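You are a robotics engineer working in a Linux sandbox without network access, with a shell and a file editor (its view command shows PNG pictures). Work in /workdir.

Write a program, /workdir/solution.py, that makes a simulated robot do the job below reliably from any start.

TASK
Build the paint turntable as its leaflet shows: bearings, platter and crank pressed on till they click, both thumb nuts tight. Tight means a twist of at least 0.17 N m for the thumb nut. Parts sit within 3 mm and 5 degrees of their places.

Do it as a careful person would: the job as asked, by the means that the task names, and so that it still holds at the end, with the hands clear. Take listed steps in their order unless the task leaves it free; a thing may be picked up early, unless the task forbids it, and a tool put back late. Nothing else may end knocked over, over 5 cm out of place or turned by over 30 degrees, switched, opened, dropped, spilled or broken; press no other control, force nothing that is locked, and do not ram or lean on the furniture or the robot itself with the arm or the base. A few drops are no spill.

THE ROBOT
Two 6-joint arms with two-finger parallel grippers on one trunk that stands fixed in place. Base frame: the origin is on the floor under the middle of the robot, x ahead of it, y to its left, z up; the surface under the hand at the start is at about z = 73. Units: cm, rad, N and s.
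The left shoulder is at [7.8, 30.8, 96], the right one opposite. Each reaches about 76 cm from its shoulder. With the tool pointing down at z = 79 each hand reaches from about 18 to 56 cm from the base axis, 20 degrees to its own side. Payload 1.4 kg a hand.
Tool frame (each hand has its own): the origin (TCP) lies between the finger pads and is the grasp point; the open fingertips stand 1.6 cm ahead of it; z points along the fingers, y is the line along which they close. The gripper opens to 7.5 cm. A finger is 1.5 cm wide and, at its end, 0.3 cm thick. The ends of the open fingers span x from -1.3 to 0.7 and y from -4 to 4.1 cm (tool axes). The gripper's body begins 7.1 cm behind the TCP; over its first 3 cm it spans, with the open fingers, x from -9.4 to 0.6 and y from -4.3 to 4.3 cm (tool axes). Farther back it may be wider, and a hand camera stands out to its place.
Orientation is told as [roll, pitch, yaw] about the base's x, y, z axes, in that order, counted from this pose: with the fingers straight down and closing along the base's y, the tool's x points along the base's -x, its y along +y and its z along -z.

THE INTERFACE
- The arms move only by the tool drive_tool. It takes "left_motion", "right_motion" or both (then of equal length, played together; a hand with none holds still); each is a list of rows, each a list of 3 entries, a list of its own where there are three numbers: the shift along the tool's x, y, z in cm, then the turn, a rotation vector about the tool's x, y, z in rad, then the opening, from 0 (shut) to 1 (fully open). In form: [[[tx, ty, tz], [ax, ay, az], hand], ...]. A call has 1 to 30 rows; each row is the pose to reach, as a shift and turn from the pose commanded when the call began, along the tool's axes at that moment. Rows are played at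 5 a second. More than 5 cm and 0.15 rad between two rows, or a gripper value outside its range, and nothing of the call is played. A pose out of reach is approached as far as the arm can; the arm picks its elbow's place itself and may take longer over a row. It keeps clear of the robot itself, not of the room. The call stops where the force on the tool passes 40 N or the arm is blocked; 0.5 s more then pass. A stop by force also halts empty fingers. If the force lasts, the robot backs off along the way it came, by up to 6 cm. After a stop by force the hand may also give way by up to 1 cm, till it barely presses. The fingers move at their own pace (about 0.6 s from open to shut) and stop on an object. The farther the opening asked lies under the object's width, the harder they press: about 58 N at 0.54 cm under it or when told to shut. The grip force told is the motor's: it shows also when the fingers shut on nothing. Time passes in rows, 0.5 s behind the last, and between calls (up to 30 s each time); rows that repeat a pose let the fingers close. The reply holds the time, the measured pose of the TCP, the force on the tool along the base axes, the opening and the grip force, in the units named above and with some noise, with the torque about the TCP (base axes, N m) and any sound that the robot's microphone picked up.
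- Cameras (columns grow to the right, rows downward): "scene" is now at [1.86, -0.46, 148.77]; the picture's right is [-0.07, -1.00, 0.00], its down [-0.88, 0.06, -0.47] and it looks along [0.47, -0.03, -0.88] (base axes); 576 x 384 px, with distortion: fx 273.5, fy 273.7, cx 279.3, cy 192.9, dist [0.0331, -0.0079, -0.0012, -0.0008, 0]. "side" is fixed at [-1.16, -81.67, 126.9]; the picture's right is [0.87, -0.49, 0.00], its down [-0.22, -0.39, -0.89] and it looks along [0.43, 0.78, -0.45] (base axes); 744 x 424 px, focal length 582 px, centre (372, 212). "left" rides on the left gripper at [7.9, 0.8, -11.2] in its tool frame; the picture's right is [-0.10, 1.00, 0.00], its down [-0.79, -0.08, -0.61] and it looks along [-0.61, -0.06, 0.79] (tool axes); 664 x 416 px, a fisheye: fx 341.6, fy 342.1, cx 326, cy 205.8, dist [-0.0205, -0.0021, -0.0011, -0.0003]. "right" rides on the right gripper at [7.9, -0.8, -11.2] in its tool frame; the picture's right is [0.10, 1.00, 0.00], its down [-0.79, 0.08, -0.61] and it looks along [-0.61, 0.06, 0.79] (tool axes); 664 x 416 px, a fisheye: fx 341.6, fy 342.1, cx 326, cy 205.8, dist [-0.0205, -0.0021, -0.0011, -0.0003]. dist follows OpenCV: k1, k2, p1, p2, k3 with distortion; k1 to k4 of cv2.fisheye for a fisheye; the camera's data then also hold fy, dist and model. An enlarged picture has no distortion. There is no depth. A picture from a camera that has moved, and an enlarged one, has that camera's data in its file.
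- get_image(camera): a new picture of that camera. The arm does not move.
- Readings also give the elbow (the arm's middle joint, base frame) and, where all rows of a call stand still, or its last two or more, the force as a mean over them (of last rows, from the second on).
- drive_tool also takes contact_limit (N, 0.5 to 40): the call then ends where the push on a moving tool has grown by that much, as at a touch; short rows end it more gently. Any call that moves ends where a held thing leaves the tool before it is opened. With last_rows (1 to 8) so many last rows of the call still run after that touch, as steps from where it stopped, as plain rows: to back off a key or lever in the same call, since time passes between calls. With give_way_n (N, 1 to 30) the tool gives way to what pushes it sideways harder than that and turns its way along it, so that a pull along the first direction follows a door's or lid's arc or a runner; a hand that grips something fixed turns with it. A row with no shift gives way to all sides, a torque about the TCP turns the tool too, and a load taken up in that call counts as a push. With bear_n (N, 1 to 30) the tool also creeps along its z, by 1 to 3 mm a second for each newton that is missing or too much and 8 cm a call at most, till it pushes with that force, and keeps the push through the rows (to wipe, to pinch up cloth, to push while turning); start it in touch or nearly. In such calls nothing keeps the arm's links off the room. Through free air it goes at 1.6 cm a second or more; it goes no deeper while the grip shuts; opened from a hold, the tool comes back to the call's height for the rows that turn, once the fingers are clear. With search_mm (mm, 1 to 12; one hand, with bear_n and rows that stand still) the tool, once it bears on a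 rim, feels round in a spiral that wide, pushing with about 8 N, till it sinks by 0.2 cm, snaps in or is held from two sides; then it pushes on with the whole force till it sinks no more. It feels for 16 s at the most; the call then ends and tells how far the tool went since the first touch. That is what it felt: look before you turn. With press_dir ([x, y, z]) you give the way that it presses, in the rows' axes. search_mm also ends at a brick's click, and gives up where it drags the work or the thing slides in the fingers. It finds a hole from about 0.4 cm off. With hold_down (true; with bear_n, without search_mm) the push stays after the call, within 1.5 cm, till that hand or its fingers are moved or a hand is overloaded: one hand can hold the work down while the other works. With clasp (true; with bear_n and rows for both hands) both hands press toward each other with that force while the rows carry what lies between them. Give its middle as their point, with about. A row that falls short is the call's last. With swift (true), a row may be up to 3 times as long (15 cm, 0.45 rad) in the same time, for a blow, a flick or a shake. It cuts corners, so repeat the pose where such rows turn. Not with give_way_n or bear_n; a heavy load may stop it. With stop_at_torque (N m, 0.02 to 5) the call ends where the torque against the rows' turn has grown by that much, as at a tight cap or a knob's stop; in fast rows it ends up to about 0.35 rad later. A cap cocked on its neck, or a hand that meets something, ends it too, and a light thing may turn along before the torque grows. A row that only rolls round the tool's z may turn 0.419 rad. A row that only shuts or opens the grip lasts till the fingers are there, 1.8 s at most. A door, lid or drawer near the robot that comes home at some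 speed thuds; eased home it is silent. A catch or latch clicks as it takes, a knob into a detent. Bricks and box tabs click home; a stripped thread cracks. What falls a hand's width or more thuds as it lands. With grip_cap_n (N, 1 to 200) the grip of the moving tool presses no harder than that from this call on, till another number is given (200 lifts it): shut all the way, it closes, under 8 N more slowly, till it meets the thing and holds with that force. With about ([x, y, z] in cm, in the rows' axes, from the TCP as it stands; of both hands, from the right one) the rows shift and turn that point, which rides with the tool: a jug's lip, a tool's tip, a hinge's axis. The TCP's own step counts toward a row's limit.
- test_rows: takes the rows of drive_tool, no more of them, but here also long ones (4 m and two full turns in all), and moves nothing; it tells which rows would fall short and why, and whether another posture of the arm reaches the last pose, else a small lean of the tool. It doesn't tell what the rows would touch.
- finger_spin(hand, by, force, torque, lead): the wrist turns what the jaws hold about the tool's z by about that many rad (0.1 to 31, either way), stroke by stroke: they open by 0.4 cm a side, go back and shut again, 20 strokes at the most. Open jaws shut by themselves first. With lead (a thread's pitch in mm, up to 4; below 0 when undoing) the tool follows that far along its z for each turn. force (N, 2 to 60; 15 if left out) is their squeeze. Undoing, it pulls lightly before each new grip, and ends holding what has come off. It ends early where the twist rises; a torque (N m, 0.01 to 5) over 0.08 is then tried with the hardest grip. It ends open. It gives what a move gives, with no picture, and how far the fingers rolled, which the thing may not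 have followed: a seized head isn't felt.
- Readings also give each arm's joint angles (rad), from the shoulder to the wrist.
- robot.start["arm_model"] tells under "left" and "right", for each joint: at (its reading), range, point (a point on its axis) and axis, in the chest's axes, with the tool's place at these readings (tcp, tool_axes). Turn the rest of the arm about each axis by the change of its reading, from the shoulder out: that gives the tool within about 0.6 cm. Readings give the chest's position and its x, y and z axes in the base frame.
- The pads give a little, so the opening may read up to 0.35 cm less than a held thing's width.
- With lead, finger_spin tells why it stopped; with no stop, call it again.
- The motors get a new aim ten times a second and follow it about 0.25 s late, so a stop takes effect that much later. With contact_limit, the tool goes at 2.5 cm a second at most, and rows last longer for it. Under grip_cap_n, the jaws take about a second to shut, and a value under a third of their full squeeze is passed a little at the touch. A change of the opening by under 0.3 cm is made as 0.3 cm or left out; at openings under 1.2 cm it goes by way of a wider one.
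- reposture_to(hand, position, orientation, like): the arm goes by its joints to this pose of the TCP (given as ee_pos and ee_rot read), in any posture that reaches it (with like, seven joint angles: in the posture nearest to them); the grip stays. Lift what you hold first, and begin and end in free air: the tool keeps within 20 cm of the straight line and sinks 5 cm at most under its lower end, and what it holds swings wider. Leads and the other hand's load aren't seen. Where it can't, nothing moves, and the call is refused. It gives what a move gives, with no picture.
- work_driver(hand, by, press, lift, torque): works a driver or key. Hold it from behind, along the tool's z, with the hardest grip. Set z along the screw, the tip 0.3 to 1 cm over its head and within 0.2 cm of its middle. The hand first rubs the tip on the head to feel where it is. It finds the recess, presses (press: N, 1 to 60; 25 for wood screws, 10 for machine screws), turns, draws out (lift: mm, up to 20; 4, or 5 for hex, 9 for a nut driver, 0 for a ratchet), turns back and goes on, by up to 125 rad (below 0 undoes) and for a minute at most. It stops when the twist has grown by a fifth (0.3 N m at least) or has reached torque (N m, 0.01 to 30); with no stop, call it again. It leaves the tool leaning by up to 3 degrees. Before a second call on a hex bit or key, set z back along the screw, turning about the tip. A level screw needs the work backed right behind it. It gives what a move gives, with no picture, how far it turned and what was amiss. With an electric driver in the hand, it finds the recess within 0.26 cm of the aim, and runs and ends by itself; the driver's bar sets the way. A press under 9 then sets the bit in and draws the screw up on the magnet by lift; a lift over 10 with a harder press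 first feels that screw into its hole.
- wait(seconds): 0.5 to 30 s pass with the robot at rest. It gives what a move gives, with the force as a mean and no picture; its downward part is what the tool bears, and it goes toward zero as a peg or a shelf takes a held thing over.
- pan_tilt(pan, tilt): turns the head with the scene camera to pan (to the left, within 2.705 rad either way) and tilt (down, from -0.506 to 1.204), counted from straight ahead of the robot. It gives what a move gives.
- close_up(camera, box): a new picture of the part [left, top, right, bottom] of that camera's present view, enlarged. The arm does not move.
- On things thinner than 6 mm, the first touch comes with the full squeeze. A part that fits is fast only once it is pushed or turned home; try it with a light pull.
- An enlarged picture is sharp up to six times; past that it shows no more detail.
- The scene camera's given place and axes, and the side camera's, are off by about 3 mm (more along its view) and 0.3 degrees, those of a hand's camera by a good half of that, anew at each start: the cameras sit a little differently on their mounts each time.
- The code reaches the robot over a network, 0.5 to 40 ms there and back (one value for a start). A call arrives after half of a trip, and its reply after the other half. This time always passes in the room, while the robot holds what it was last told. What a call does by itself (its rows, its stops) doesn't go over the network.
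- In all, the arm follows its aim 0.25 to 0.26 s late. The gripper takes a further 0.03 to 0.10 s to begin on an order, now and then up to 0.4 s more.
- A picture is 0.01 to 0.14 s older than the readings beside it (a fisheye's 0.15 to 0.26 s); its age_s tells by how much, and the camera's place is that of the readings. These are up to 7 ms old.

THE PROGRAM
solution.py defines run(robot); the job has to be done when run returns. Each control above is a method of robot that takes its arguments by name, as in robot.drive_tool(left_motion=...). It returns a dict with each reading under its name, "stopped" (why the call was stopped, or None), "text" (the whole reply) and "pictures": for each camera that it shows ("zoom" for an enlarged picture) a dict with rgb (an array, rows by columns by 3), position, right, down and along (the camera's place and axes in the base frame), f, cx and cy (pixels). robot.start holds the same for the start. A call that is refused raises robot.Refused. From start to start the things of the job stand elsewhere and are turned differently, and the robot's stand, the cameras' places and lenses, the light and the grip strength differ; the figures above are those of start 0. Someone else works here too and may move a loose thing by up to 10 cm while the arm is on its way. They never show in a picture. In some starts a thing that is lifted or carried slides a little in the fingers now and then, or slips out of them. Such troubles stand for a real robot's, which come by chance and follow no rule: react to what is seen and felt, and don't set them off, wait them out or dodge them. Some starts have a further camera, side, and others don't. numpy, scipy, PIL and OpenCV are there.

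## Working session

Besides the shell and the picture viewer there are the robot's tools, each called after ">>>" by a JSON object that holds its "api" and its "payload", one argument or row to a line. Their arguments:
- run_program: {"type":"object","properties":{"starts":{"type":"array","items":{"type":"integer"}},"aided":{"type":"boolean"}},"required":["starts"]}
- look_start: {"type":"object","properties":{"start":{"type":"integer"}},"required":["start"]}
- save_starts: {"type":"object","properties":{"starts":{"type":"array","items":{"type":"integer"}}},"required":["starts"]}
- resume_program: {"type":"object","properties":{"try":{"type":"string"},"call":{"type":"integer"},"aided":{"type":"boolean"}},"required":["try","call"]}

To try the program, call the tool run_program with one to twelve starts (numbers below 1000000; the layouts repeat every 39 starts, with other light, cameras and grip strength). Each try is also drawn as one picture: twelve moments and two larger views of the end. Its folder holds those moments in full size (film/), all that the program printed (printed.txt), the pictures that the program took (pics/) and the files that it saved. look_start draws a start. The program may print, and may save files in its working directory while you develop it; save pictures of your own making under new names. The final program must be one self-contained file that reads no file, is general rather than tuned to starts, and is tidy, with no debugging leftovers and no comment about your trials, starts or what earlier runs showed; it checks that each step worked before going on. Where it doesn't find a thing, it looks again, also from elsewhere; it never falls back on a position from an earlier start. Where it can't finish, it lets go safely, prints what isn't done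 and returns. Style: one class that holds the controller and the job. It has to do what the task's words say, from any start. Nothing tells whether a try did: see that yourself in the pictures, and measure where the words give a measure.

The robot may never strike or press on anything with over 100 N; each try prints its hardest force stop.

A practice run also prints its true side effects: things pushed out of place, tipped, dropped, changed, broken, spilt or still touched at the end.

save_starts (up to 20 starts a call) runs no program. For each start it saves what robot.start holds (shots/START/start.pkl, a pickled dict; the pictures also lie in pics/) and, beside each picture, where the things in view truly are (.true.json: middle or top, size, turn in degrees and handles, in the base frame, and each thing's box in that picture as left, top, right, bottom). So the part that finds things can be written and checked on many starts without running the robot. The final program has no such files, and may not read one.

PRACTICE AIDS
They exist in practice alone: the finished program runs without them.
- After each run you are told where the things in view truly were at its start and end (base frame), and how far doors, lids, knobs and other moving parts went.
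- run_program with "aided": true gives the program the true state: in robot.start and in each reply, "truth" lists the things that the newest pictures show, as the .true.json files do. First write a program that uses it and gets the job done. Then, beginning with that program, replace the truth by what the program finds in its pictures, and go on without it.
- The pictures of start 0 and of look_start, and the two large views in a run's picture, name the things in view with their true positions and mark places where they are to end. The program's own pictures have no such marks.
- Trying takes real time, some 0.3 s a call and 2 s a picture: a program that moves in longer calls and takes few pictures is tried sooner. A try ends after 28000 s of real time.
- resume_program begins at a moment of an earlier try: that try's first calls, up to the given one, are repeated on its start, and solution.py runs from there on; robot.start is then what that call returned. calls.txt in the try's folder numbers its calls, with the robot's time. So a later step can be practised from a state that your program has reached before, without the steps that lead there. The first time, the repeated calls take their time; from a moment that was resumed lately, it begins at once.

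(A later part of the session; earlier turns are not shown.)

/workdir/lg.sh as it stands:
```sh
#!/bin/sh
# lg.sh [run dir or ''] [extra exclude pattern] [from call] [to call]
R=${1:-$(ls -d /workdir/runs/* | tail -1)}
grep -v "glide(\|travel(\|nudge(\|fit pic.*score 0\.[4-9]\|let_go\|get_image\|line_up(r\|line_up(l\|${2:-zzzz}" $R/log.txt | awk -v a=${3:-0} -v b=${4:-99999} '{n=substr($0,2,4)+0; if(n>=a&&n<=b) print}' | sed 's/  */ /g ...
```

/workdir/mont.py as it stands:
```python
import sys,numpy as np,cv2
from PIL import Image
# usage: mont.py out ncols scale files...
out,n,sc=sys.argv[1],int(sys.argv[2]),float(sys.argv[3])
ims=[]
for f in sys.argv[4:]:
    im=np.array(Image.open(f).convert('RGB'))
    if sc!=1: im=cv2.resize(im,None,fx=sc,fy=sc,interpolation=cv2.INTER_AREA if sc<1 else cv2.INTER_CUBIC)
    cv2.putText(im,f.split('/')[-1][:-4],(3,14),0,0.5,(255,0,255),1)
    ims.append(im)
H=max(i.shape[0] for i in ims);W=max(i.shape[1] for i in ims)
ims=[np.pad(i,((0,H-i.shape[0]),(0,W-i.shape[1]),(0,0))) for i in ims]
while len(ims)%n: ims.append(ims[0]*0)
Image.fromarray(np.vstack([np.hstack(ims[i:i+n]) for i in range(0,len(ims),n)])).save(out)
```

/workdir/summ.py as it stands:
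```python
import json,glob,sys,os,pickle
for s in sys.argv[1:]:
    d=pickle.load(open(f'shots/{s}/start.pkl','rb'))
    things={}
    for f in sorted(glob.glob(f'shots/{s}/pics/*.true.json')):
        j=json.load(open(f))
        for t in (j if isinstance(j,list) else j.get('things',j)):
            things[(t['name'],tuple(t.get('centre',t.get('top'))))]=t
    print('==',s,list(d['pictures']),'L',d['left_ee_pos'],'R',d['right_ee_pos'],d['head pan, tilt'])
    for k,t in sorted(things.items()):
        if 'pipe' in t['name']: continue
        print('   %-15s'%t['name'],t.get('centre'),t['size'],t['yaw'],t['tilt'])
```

```bash
cd /workdir && ./lg.sh runs/043_start49 zzzz 280 410 | cut -c1-260 | head -220
```

```text
[286 325.5] observe(right, False) w 1.04 F [-1.0, 0.1, 0.3] part [0.32 -0.16 0.51] lean 1.5 hd 173.2
[287 327.7] lower(right, 0.39, 1.00) tcp [46.65 -26.77 78.75] w 1.04 F [-3.4, -0.7, 1.4] part [0.33 0.07 -0.1 ] lean 1.5 hd 173.2
[288 329.5] sink(right, yellow gear, -0.53) w 1.04 F [7.7, 2.4, -0.5] part [0.25 -0.05 -0.4 ] lean 0.8 hd 173.3
[290 330.5] observe(right) w 1.04 F [7.6, 1.8, -0.2] part [0.39 0.04 -0.44] lean 1.1 hd 173.6
[291 332.6] sink(right, yellow gear, -0.60) w 1.04 F [8.3, 1.4, 2.8] part [0.37 0.02 -0.51] lean 0.4 hd 174.0
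[291 332.6] leave(right, yellow gear)
[296 337.0] inspect(right, yellow gear) seat -0.50 base [46.51 -27.34 74.77] 103.6 w 2.04
[297 339.2] CHECKPOINT 297
[297 339.2] carry_out(green gear)
[297 339.2] fetch(green gear)
[297 339.2] pick(right green gear c0.7 w1.2 o4.5 tilt0 at [32.76 -35.61 73. ] lean 0)
[301 343.5] fit pic301 score 0.00 n 261 d(mm) [0.38 -0.94 0.25] (deg) [0.62 0.14 16.84] at [32.82 -35.69 73.03] lean 0.5
[301 343.5] fit pic301 score 0.00 n 217 d(mm) [-6.19 13.97 3.41] (deg) [42.91 6.87 41.41] at [32.14 -34.2 73.34] lean 42.5
[301 343.5] fit pic301 score 0.00 n 218 d(mm) [-21.75 -0.1 14.25] (deg) [0.08 67.57 0.1 ] at [30.92 -34.66 74.54] lean 90.0
[301 343.5] !! pick Setback the green gear is not where it was w0 [(2.04, 7.51), (4.44, 7.51), (4.44, 7.51), (4.44, 7.51)]
[301 343.5] PRINT Setback: the green gear is not where it was.
[301 343.5] free_hands()
[305 348.9] > reposture_to None 
[305 348.9] anchor(right) tcp [32.7 -35.47 83.6 ] w 5.44 F [0.0, -0.5, -0.1]
[305 348.9] survey([-0.12,1.12])
[307 353.2] > pan_tilt None 
[313 353.2] collect(ns, arr)
[313 353.2] =collect missing 
[313 353.2] =survey missing base [46.51 -27.34 74.6 ] 103.6
[313 353.2] carry_out(green gear)
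[313 353.2] fetch(green gear)
[313 353.2] pick(right green gear c1.0 w1.2 o4.5 tilt22 at [43.16 -41.48 73.14] lean 22)
[318 364.3] fit pic318 score 0.11 n 303 d(mm) [3.35 0.98 0.25] (deg) [3.54 3.5 14.95] at [42.82 -41.53 73.21] lean 24.9
[318 364.3] fit pic318 score 0.18 n 265 d(mm) [-1.53 -19.19 -8.32] (deg) [15.11 -53.87 -142.58] at [43.12 -42.53 72.17] lean 41.6
[318 364.3] set_aside([green gear], green gear)
[318 364.3] pick(right green gear c17.5 w3.2 o5.0 tilt28 at [41.42 -40.26 75.26] lean 114)
[325 374.3] close_in(right, [42.81 -41.08 74.37], 0.20)
[325 374.3] =close_in w 4.96 F [0.8, -0.2, 3.2] d(mm) [-0.82 0.58 -0.1 ]
[329 378.3] put_down(right, green gear)
[329 378.3] plan_put_down(right, green gear) -> [32.75 -39.01 75.49] w 3.0 F [0.3, 0.2, -3.8]
[332 389.7] lower(right, 0.65, 1) tcp [32.4 -39.1 75.38] w 3.0 F [-2.2, 1.2, 5.5] part [-7.1 16.01 0.44] lean 113.9 hd -121.6
[336 395.0] survey()
[338 398.8] > pan_tilt None 
[344 398.8] collect(ns, arr)
[344 398.8] =collect missing 
[344 398.8] =survey missing base [46.51 -27.34 74.6 ] 103.6
[344 398.8] pick(right green gear c3.2 w1.2 o4.5 tilt37 at [34.12 -39.24 73.48] lean 50)
[349 411.7] fit pic349 score 0.15 n 339 d(mm) [-3.45 -0.17 0.59] (deg) [0.22 2.43 14.52] at [33.91 -38.95 73.5 ] lean 49.4
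[349 411.7] fit pic349 score 0.19 n 212 d(mm) [5.73 -3.48 5.67] (deg) [3.58 -55.39 -159.34] at [32.79 -40.57 73.57] lean 38.2
[349 411.7] set_aside([green gear], green gear)
[349 411.7] pick(right green gear c10.2 w3.2 o5.0 tilt28 at [33.23 -38.14 75.2 ] lean 111)
[356 424.6] close_in(right, [32.34 -39.38 74.37], 0.20)
[356 424.6] =close_in w 5.0 F [-0.1, 0.3, 2.9] d(mm) [-0.7 0.59 0.13]
[360 428.6] put_down(right, green gear)
[360 428.6] plan_put_down(right, green gear) -> [34.19 -35.68 75.23] w 3.03 F [0.6, 1.0, -3.4]
[363 438.5] lower(right, 0.64, 1) tcp [33.84 -35.49 75.15] w 3.03 F [-2.5, 1.5, 7.8] part [-4.98 14.49 -1.61] lean 32.7 hd 26.9
[367 444.0] survey()
[369 449.8] > pan_tilt None 
[375 449.8] collect(ns, arr)
[375 449.8] =collect missing 
[375 449.8] =survey missing base [46.51 -27.34 74.6 ] 103.6
[375 449.8] pick(right green gear c1.0 w1.2 o4.5 tilt40 at [31.38 -38.91 73.25] lean 40)
[379 460.3] fit pic379 score 0.08 n 304 d(mm) [15.28 18.07 -1.36] (deg) [2.35 2.18 14.92] at [29.41 -39.43 74.47] lean 42.2
[379 460.3] fit pic379 score 0.07 n 224 d(mm) [-13.8 2.66 8.7 ] (deg) [18.89 -18.46 -57.67] at [30.98 -37.13 73.87] lean 25.3
[379 460.3] fit pic379 score 0.13 n 226 d(mm) [-41.47 18.81 37.89] (deg) [29.54 105.46 -17.06] at [28.11 -39.67 76.43] lean 116.6
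[379 460.3] !! pick Setback the green gear is not where it was w0 [(5.51, 7.51), (4.44, 7.51), (4.44, 7.51), (4.44, 7.51)]
[379 460.3] PRINT Setback: the green gear is not where it was.
[379 460.3] free_hands()
[383 466.0] > reposture_to None 
[383 466.0] anchor(right) tcp [33.29 -36.87 84.9 ] w 5.44 F [0.3, 0.0, -1.3]
[383 466.0] survey([0.10,1.00])
[385 469.9] > pan_tilt None 
[391 469.9] collect(ns, arr)
[391 469.9] =collect missing 
[391 469.9] =survey missing base [46.51 -27.34 74.6 ] 103.6
[391 469.9] carry_out(green gear)
[391 469.9] fetch(green gear)
[391 469.9] pick(right green gear c1.0 w1.2 o4.5 tilt41 at [28.31 -42.67 73.25] lean 41)
[399 485.4] > wait None heard: thud
[400 485.4] fit pic400 score 0.02 n 256 d(mm) [-4.45 -1.71 1.39] (deg) [-0.57 -1.52 -3.01] at [28.08 -42.46 73.33] lean 40.3
[400 485.4] !! pick Setback the green gear is not where it was w0 [(4.44, 7.51), (4.44, 7.51), (4.44, 7.51), (4.44, 7.51)]
[400 485.4] PRINT Setback: the green gear is not where it was.
[400 485.4] free_hands()
[404 490.9] > reposture_to None 
[404 490.9] anchor(right) tcp [30.22 -40.24 83.5 ] w 5.44 F [-0.6, 0.0, -1.2]
[404 490.9] survey([-0.30,1.00])
[406 494.9] > pan_tilt None 
```

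```bash
cd /workdir; wc -l src/*; ls runs | tail -15
```

```text
   184 src/10_geometry.py
    60 src/20_shapes.py
    95 src/25_parts.py
   240 src/30_vision.py
   191 src/35_survey.py
   196 src/40_planning.py
   225 src/50_control.py
   140 src/55_looking.py
   268 src/60_handling.py
    90 src/65_placing.py
   159 src/70_fitting.py
    72 src/75_nuts.py
    76 src/80_job.py
     4 src/90_run.py
  2000 total
042_start72
042_start73
042_start84
043_start40
043_start44
043_start46
043_start49
043_start51
043_start52
043_start54
043_start56
043_start57
043_start58
043_start59
043_start74
```

```bash
cd /workdir && ls runs/043_start49 | head -100; ./lg.sh runs/043_start49 zzzz 0 60 | cut -c1-240 | head -60
```

```text
calls.txt
ck0092.pkl
ck0136.pkl
ck0185.pkl
ck0235.pkl
ck0297.pkl
film
film.png
log.txt
pics
printed.txt
solution.py
v013.jpg
v013.pkl
v015.jpg
v015.pkl
v019.jpg
v019.pkl
v023.jpg
v023.pkl
v027.jpg
v027.pkl
v032.jpg
v032.pkl
v034.jpg
v034.pkl
v037.jpg
v037.pkl
v041.jpg
v041.pkl
v045.jpg
v045.pkl
v049.jpg
v049.pkl
v052.jpg
v052.pkl
v057.jpg
v057.pkl
v060.jpg
v060.pkl
v065.jpg
v065.pkl
v075.jpg
v075.pkl
v081.jpg
v081.pkl
v085.jpg
v085.pkl
v095.jpg
v095.pkl
v099.jpg
v099.pkl
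v104.jpg
v104.pkl
v107.jpg
v107.pkl
v110.jpg
v110.pkl
v114.jpg
v114.pkl
v118.jpg
v118.pkl
v124.jpg
v124.pkl
v128.jpg
v128.pkl
v139.jpg
v139.pkl
v142.jpg
v142.pkl
v151.jpg
v151.pkl
v154.jpg
v154.pkl
v165.jpg
v165.pkl
v168.jpg
v168.pkl
v174.jpg
v174.pkl
v178.jpg
v178.pkl
v188.jpg
v188.pkl
v191.jpg
v191.pkl
v204.jpg
v204.pkl
v208.jpg
v208.pkl
v218.jpg
v218.pkl
v223.jpg
v223.pkl
v227.jpg
v227.pkl
v234.jpg
v234.pkl
v238.jpg
v238.pkl
[0 0.0] survey()
[3 8.0] > pan_tilt None 
[9 8.0] collect(ns, arr)
[9 8.0] =collect missing 
[9 8.0] =survey missing base [46.76 -27.35 74.6 ] 103.8
[9 8.0] calibrate(left)
[27 36.9] =calibrate offset [-0.33 0.18 0.57 -1.01 -1.07 2.3 ] mount [7.88 0.84 -11.2 ] origin [-0.11 0.12 -0.04] base [46.76 -27.35 74.6 ] 103.8 fr [0.29 1.47 1.02 0.77 
[27 36.9] calibrate(right)
[45 64.6] =calibrate offset [-1.67 0.34 -0.25 2.27 -2.47 1.89] mount [7.81 -0.76 -11.2 ] origin [0.78 -0.15 0.02] base [46.76 -27.35 74.6 ] 103.6 fr [0.34 1.25 0.91 0.81 
[45 64.6] carry_out(bearing)
[45 64.6] fetch(bearing)
[45 64.6] pick(right bearing c1.7 w2.6 o4.4 tilt0 at [33.69 -4.54 73. ] lean 0)
[53 74.1] close_in(right, [33.98 -4.11 73.89], 0.50)
[53 74.1] =close_in w 4.4 F [-0.5, 1.2, 4.0] d(mm) [-0.86 -0.4 -0.13]
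[57 78.2] place(right, bearing)
[57 78.2] carry_to(right, bearing)
[60 82.6] observe(right, True) w 2.44 F [-7.5, 0.5, 0.0] part [-4.61 -0.16 2.14] lean 0.6 hd 179.2
```

```bash
cd /workdir && cat src/60_handling.py
```

```text
    # ------------------------------------------------------------ choosing grips

    def nearly_seated(self, step):
        """The lowest pose in which the hand has to have room around a step's part."""
        return lifted(self.base.place @ step.seat, 0.9 if step.kind is BEARING else 0.3)

    def seating_costs(self, step, arm, grips, obstacles):
        """For each grip, the cost of the best way to hold the part at its seat."""
        kind, goal = step.kind, self.nearly_seated(step)
        if kind is COVER:
            return rate(arm, goal @ inv(grips), kind.hold.width + 1, obstacles)[0]
        holds = np.array([spin(turn) @ grip_pose(kind, kind.hold.places[0], (kind.hold.headings or [0])[0], tilt)
                          for tilt in TILTS for turn in np.arange(24) * 15 * DEG])
        costs = rate(arm, goal @ holds, kind.hold.width + 1, obstacles)[0].reshape(len(TILTS), -1).min(1)
        return costs[np.abs(upright_tilt(grips)[:, None] - TILTS).argmin(1)]

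    def grip_costs(self, arm, part, tools, opening, obstacles):
        """What it costs to take a part in each of these tool poses: room, a view of it, and grips that have failed."""
        costs, angles = rate(arm, tools, opening, obstacles)
        middle, eyes = apply(part.place, part.kind.middle), (tools @ arm.mount)[:, :3, 3]
        costs += 0.3 * norm(angles - arm.read, axis=1)
        costs += 6 * out_of_sight(obstacles, middle, eyes + 1.6 * UP)
        costs += 20 * out_of_sight(obstacles, middle, eyes + HOVER * UP)
        for earlier in self.tried:
            if earlier.part.kind is part.kind and earlier.arm is arm:
                costs += 14 * np.exp(-(((tools - earlier.tool) / [0.8, 0.8, 0.8, 2.5]) ** 2).sum((1, 2)))
        return costs

    def plan(self, part, step=None):
        """The cheapest arm and grip that take a part straight to a step's seat, or else to a spot on the table."""
        best, obstacles = SimpleNamespace(part=part, cost=np.inf), self.obstacles(part)
        groups = standing_grips(part) + ([] if step else lying_grips(part))
        groups += [(tools, width, width + 0.9, extra + 9) for tools, width, opening, extra in groups
                   if opening < width + 2]
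        for tools, width, opening, extra in groups:
            grips, wanted, tools = inv(tools) @ part.place, tools, off_table(tools, opening, part)
            extra = extra + (np.maximum((tools - wanted)[:, 2, 3] - 0.3, 0) / 0.15) ** 2
            if part.kind is COVER:
                extra += np.abs(carried(inv(grips), PAD[None])[:, 0, 0])
            if part.kind is CRANK and extra.min() < best.cost:
                extra += 60 * runs_into(part, tools, opening)
            if step:
                extra += (upright_tilt(grips) / 0.3) ** 2
            else:
                leans = least_lean(grips)
                extra += np.where(leans < part.kind.hold.settles, 10 * leans, 16 + 10 * leans * upside_down(part))
                extra += (np.arccos(-tools[:, 2, 2]) / 0.6) ** 2
            for arm in self.arms:
                if extra.min() > best.cost:
                    break
                costs = extra + self.grip_costs(arm, part, tools, opening, obstacles)
                if step and costs.min() < best.cost:
                    costs += self.seating_costs(step, arm, grips, obstacles)
                k = costs.argmin()
                if costs[k] < best.cost:
                    best = SimpleNamespace(part=part, cost=costs[k], arm=arm, tool=tools[k], width=width,
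                                           opening=opening)
        return best

    # ------------------------------------------------------------ picking up and putting down

    def see_part(self, arm, part, reach):
        """Measures a loose part with the hand's camera."""
        kind, middle = part.kind, apply(part.place, part.kind.middle)
        view = self.look(arm, middle, norm(np.ptp(kind.corners, axis=0)) / 2 + reach)
        guesses = [part.place]
        if kind in GEARS and reach > 1:
            guesses += [part.place @ spin(kind.period * share) for share in (1 / 3, 2 / 3)]
        if kind is NUT and reach > 1:
            guesses.append(part.place @ pose(kind.middle, (np.pi, 0, 0)) @ pose(-kind.middle))
        free = kind in GEARS + [CRANK] or lean(part.place) > 0.1
        spread = [0.7, 0.7, 0.5, 0.1, 0.1, 0.1] if free else [0.7, 0.7, 0.2, 0.02, 0.02, 0.1]
        nearer = [other for other in [self.base, *self.parts]
                  if other is not part and in_front(other, middle, view.camera[:3, 3])]
        blockers = self.own_fingers(arm) + solids_of(nearer)
        match = fit(view, guesses, kind.patches, reach, spread, blockers)
        if match.score < 0.4 and reach > 1 and kind is not COVER:
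            floor = apply(part.place, kind.corners)[:, 2].min()
            for turns in attitudes(kind, 0):
                guesses = [resting(view, kind, turn, middle, floor) for turn in turns]
                other = fit(view, guesses, kind.patches, reach, [0.7, 0.7, 0.5, 0.1, 0.1, 0.1], blockers)
                match = other if other.score > max(match.score + 0.08, 0.38) else match
        if match.score < (0.22 if kind is COVER else 0.3):
            self.absent.append(part)
            raise Setback(f'the {kind.name} is not where it was')
        part.place = match.place

    def see_grip(self, arm, view, slack):
        """Measures how the held part sits in the hand; slack, 1 for a fresh grip, is how much slide to expect."""
        tool, kind = self.tool_of(arm), arm.held.kind
        spread = np.array([0.3, 0.1, 0.3, 0.005, 0.05, 0.01] if kind is COVER else [0.3, 0.3, 0.3, 0.06, 0.06, 0.08])
        match = fit(view, [tool @ arm.grip], kind.patches, 0.4 + 0.6 * slack, slack * spread, self.own_fingers(arm))
        if match.score < 0.8 * arm.clarity:
            guesses = [tool @ pose(PAD, (0, turn, 0)) @ pose(-PAD) @ arm.grip for turn in (0, -0.15, 0.15, -0.3, 0.3)]
            slid = fit(view, guesses, kind.patches, 1.3, 1.5 * spread, self.own_fingers(arm))
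            match = slid if slid.score > match.score + 0.04 else match
        if match.score < (0.15 if kind is COVER else 0.2):
            raise Setback(f'the {kind.name} is not seen in the hand')
        arm.grip, arm.clarity = inv(tool) @ match.place, match.score

    def check_hold(self, arm):
        """Makes sure by the opening that the part is still between the fingers."""
        if abs(arm.width - arm.span) > 0.45:
            raise Setback(f'the {arm.held.kind.name} is not in the fingers')

    def close_in(self, arm, point, leeway):
        """Brings the pads to a point in fine steps; they may end too low by leeway."""
        for _ in range(3):
            miss = point - apply(self.tool_of(arm), PAD)
            if miss[2] < -1:
                raise Setback("something is in the fingers' way")
            if norm(miss[:2]) < 0.12 and -0.12 < miss[2] < leeway:
                return
            self.nudge(arm, PAD, point, tolerance=0.08)
            miss = point - apply(self.tool_of(arm), PAD)
            if not -0.12 < miss[2] < leeway:
                self.lower(arm, -miss[2])

    def pick(self, plan):
        """Takes a part as planned, corrected by what the hand's camera shows on the way.

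        Returns False, with the hand empty, if the part turns out to lie another way and needs a new plan.
        """
        arm, part, kind, opening = plan.arm, plan.part, plan.part.kind, plan.opening
        planned, obstacles = part.place, self.obstacles(part)
        self.tried.append(plan)
        self.hover(arm, plan.tool, HOVER, opening=opening)
        for reach, height in ((2.5, 1.6), (0.6, 0)):
            eye = (self.tool_of(arm) @ arm.mount)[None, :3, 3]
            if height or not out_of_sight(obstacles, apply(part.place, kind.middle), eye)[0]:
                self.see_part(arm, part, reach)
            tool = off_table(moved_with(kind, plan.tool, planned, part.place), opening, part)[0]
            change = inv(planned) @ part.place
            if height and ((norm(twist(change)[3:]) if kind.hold.headings else lean(change)) > 14 * DEG
                           or rate(arm, tool[None], opening, obstacles)[0][0] > plan.cost + 25):
                return False
            if norm((tool - self.tool_of(arm))[:2, 3]) > 0.5:
                self.glide(arm, pose((*(tool - self.tool_of(arm))[:2, 3], 0)) @ self.tool_of(arm))
            self.glide(arm, lifted(tool, height), 5)
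        self.close_in(arm, apply(tool, PAD), 0.2 if kind in GEARS else 0.5)
        self.relax(arm, 0, 3)
        if arm.width > plan.width + 0.1:
            self.settle(arm)
        if abs(arm.width - plan.width) > 0.45:
            self.relax(arm, opening, 3)
            raise Setback(f'the fingers miss the {kind.name}')
        if kind is COVER and not self.fixtures:
            self.fixtures.append((part.place, COVER_REST))
        arm.held, arm.span, arm.clarity = part, plan.width, 0.5
        arm.grip = squared(kind, inv(self.tool_of(arm)) @ part.place, apply(inv(planned) @ plan.tool, PAD))
        self.rise(arm)
        self.check_hold(arm)
        middle = apply(self.tool_of(arm) @ arm.grip, kind.middle)
        self.see_grip(arm, self.look(arm, middle, norm(np.ptp(kind.corners, axis=0)) / 2 + 0.4), 1)
        return True

    def let_go(self, arm):
        self.relax(arm)
        self.relax(arm, arm.width + 1, 2)
        part, arm.held = arm.held, None
        part.place = self.tool_of(arm) @ arm.grip

    def put_down_poses(self, arm, away):
        """Tool poses that set the held part on free spots, and their costs; away rules out the spot that it came from.

        It is set upright if the grip allows that, on its side if it was upside down, and else as it lay.
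        """
        part, kind, tool, heights = arm.held, arm.held.kind, self.tool_of(arm), self.heights()
        taken = raised(np.maximum(heights, ~self.bare), solids_of([part]) * away)
        room = cv2.distanceTransform((taken == 0).astype(np.uint8), cv2.DIST_L2, 5) * CELL
        spots = GRID[::10, ::10][((room > 2.8) & (np.abs(GRID - [41, -5]) < [20, 40]).all(2))[::10, ::10]]
        spots = spots[np.argsort(norm(spots - (tool + self.base.place)[:2, 3] / 2, axis=1))[:70]]
        tilts = np.unique(np.clip(upright_tilt(arm.grip) / DEG, [-8, -20, -26, -34, -44], [24, 36, 43, 50, 58])) * DEG
        turns = [tool_pose((0, 0, 0), 0, tilt) for tilt in tilts] + [pose(turn=twist(part.place @ inv(arm.grip))[3:])]
        leans = np.array([lean(turn @ arm.grip) for turn in turns])
        tipping = np.where(leans < kind.hold.settles + 2 * DEG, 12 * leans,
                           20 + 40 * np.abs(leans - (88 * DEG if upside_down(part) else lean(part.place))))
        turns = np.array([spin(yaw) @ turn for turn in turns for yaw in np.arange(18) * 20 * DEG])
        tools = np.tile(turns, (len(spots), 1, 1, 1))
        tools[..., :2, 3] = spots[:, None] - (turns @ arm.grip @ pose(kind.middle))[:, :2, 3]
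        tools[..., 2, 3] = [TABLE - apply(turn @ arm.grip, kind.corners)[:, 2].min() for turn in turns]
        clear = off_table(tools, arm.span + 1)
        around = room[cell_of(carried(clear, apply(arm.grip, skin(kind.bulk, 1.5))))].min(1)
        costs = (10 * (clear[:, 2, 3] - tools[..., 2, 3].ravel()) + np.tile(np.repeat(tipping, 18), len(spots))
                 + 8 * np.exp(-around / 1.5) + 0.1 * norm(clear[:, :2, 3] - tool[:2, 3], axis=1))
        chosen = (around > 1) & (costs < 36)
        return clear[chosen], costs[chosen] + rate(arm, clear[chosen], arm.span + 1, widened(heights))[0]

    def plan_put_down(self, arm, step):
        """The tool's pose that sets the held part down where it is handy for a step, if there is one."""
        kind, tried, best = arm.held.kind, [], (np.inf, None)
        tools, costs = self.put_down_poses(arm, step is None)
        for k in np.argsort(costs):
            if costs[k] > best[0] - 3 or len(tried) > 30 or np.isinf(costs[k]):
                break
            part = SimpleNamespace(kind=kind, place=tools[k] @ arm.grip)
            if not overturned(part):
                part.place = pose((*part.place[:2, 3], TABLE)) @ spin(heading(inv(swung(part.place)) @ part.place))
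            marks = apply(part.place, [[6 * (kind in (COVER, CRANK)), 0, 0], [0, 0, 6]])
            if all(norm(marks - others, axis=1).max() > 5 for others in tried):
                tried.append(marks)
                onward = self.plan(part, None if overturned(part) else step).cost if step else 0
                best = min(best, (costs[k] + min(onward, 100), k))
        if best[1] is None:
            raise Setback(f'there is no room for the {kind.name}')
        return tools[best[1]]

    def put_down(self, arm, step=None):
        """Sets the held part down on the table and lifts the hand off it."""
        tool = self.plan_put_down(arm, step)
        self.hover(arm, tool, 4)
        self.glide(arm, lifted(tool, 0.5), 5)
        self.lower(arm, (self.tool_of(arm) - tool)[2, 3] + 0.2, 1)
        self.let_go(arm)
        self.relax(arm, opening_for(arm.span) + 0.6, 2)
        self.rise(arm, speed=6)

    # ------------------------------------------------------------ getting hold of the next part

    def set_aside(self, parts, step=None):
        """Sets the handiest of these parts down on a free spot, or first a neighbour that leaves no room for the hand.

        Returns the kind of part that was moved, if any.
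        """
        plan = min((self.plan(part) for part in parts), key=lambda plan: plan.cost)
        if plan.cost > CROWDED:
            others = [self.plan(other) for other in self.loose()
                      if other is not plan.part and norm((other.place - plan.part.place)[:2, 3]) < 7]
            others = [other for other in others if other.cost < CROWDED]
            if others:
                plan, step = min(others, key=lambda other: norm((other.part.place - plan.part.place)[:2, 3])), None
        if plan.cost > 2 * CROWDED:
            self.absent.append(plan.part)
            raise Setback(f'the {plan.part.kind.name} is out of reach')
        if not self.pick(plan):
            return None
        self.put_down(plan.arm, step)
        self.survey()
        return plan.part.kind

    def search(self, kind):
        """Looks for a part from above with the hands' cameras, and then under the parts that could hide it."""
        for x, y, radius in ((*self.base.place[:2, 3], 16), (36, -22, 30), (58, -22, 30), (58, 12, 30), (36, 12, 30)):
            arm = self.arms[int(y > 0)]
            if not self.loose(kind) and self.view_from_above(arm, np.array([x, y, TABLE])):
                view = self.look(arm, [x, y, TABLE], radius)
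                for on_base in (False, True):
                    self.collect(view, against_table(view), on_base)
        moved = []
        while not self.loose(kind):
            parts = [part for part in self.loose(*GEARS, PLATTER)
                     if part.kind not in moved and self.clutter[cell_of(part.place[:3, 3])] == 0]
            if not parts or len(moved) > 6:
                raise Setback(f'no {kind.name} is in sight')
            moved.append(self.set_aside([part for part in parts if part.kind in GEARS] or parts))

    def fetch(self, step):
        """Takes a part for a step in a grip that reaches its seat, and returns the arm that has it."""
        for attempt in range(7):
            if not self.loose(step.kind):
                self.search(step.kind)
            plan = min((self.plan(part, step) for part in self.loose(step.kind)), key=lambda plan: plan.cost)
            if plan.cost > 30 or step.kind is PLATTER and not attempt and lean(plan.tool) < 152 * DEG:
                self.set_aside(self.loose(step.kind), step)
            elif self.pick(plan):
                return plan.arm
        raise Setback(f'no grip takes the {step.kind.name} to its place')
```

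```bash
cd /workdir && ls runs/043_start49 | grep -E 'v(29|3[0-9]|40)[0-9]\.jpg'; python mont.py pics/m.png 3 0.7 runs/043_start49/v301.jpg runs/043_start49/v318.jpg runs/043_start49/v349.jpg runs/043_start49/v379.jpg runs/043_start49/v400.jpg; python summ.py 10 2>/dev/null | head -30
```

```text
v290.jpg
v296.jpg
v301.jpg
v318.jpg
v321.jpg
v324.jpg
v329.jpg
v349.jpg
v352.jpg
v355.jpg
v360.jpg
v379.jpg
v396.jpg
v400.jpg
== 10 ['scene', 'right', 'left', 'side'] L [27.21, 2.66, 95.1] R [33.74, -29.98, 94.93] [-0.262, 1.033]
   ball bearing    [33.7, -4.3, 73.4] [2.6, 2.6, 0.8] -167.0 0
   ball bearing    [38.4, -0.2, 73.4] [2.6, 2.6, 0.8] -67.0 0
   ball bearing    [54.1, -10.4, 73.4] [2.6, 2.6, 0.8] 24.0 0
   blue gear       [66.5, -29.0, 75.4] [5.6, 5.5, 4.7] 3.0 10
   clear cover     [37.0, -19.3, 74.6] [21.3, 3.2, 0.8] -90.0 0
   green gear      [32.7, -35.2, 75.3] [3.2, 3.1, 4.7] 119.0 0
   red crank       [66.4, -43.9, 73.9] [4.5, 2.0, 3.0] 144.0 90
   spacer sleeve   [44.1, -4.2, 74.0] [1.6, 1.6, 2.0] -3.0 0
   spacer sleeve   [54.8, -4.8, 74.0] [1.6, 1.6, 2.0] 156.0 0
   thumb nut       [36.4, -42.1, 73.7] [2.4, 2.4, 1.4] 71.0 0
   thumb nut       [46.2, -8.4, 73.7] [2.4, 2.4, 1.4] -151.0 0
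   turntable base  [46.6, -27.0, 75.8] [22.5, 6.0, 5.5] 104.0 0
   white platter   [53.0, 4.1, 74.0] [5.6, 5.6, 2.1] 95.0 0
   yellow gear     [58.3, -31.1, 74.7] [4.4, 4.4, 3.3] -81.0 0
```

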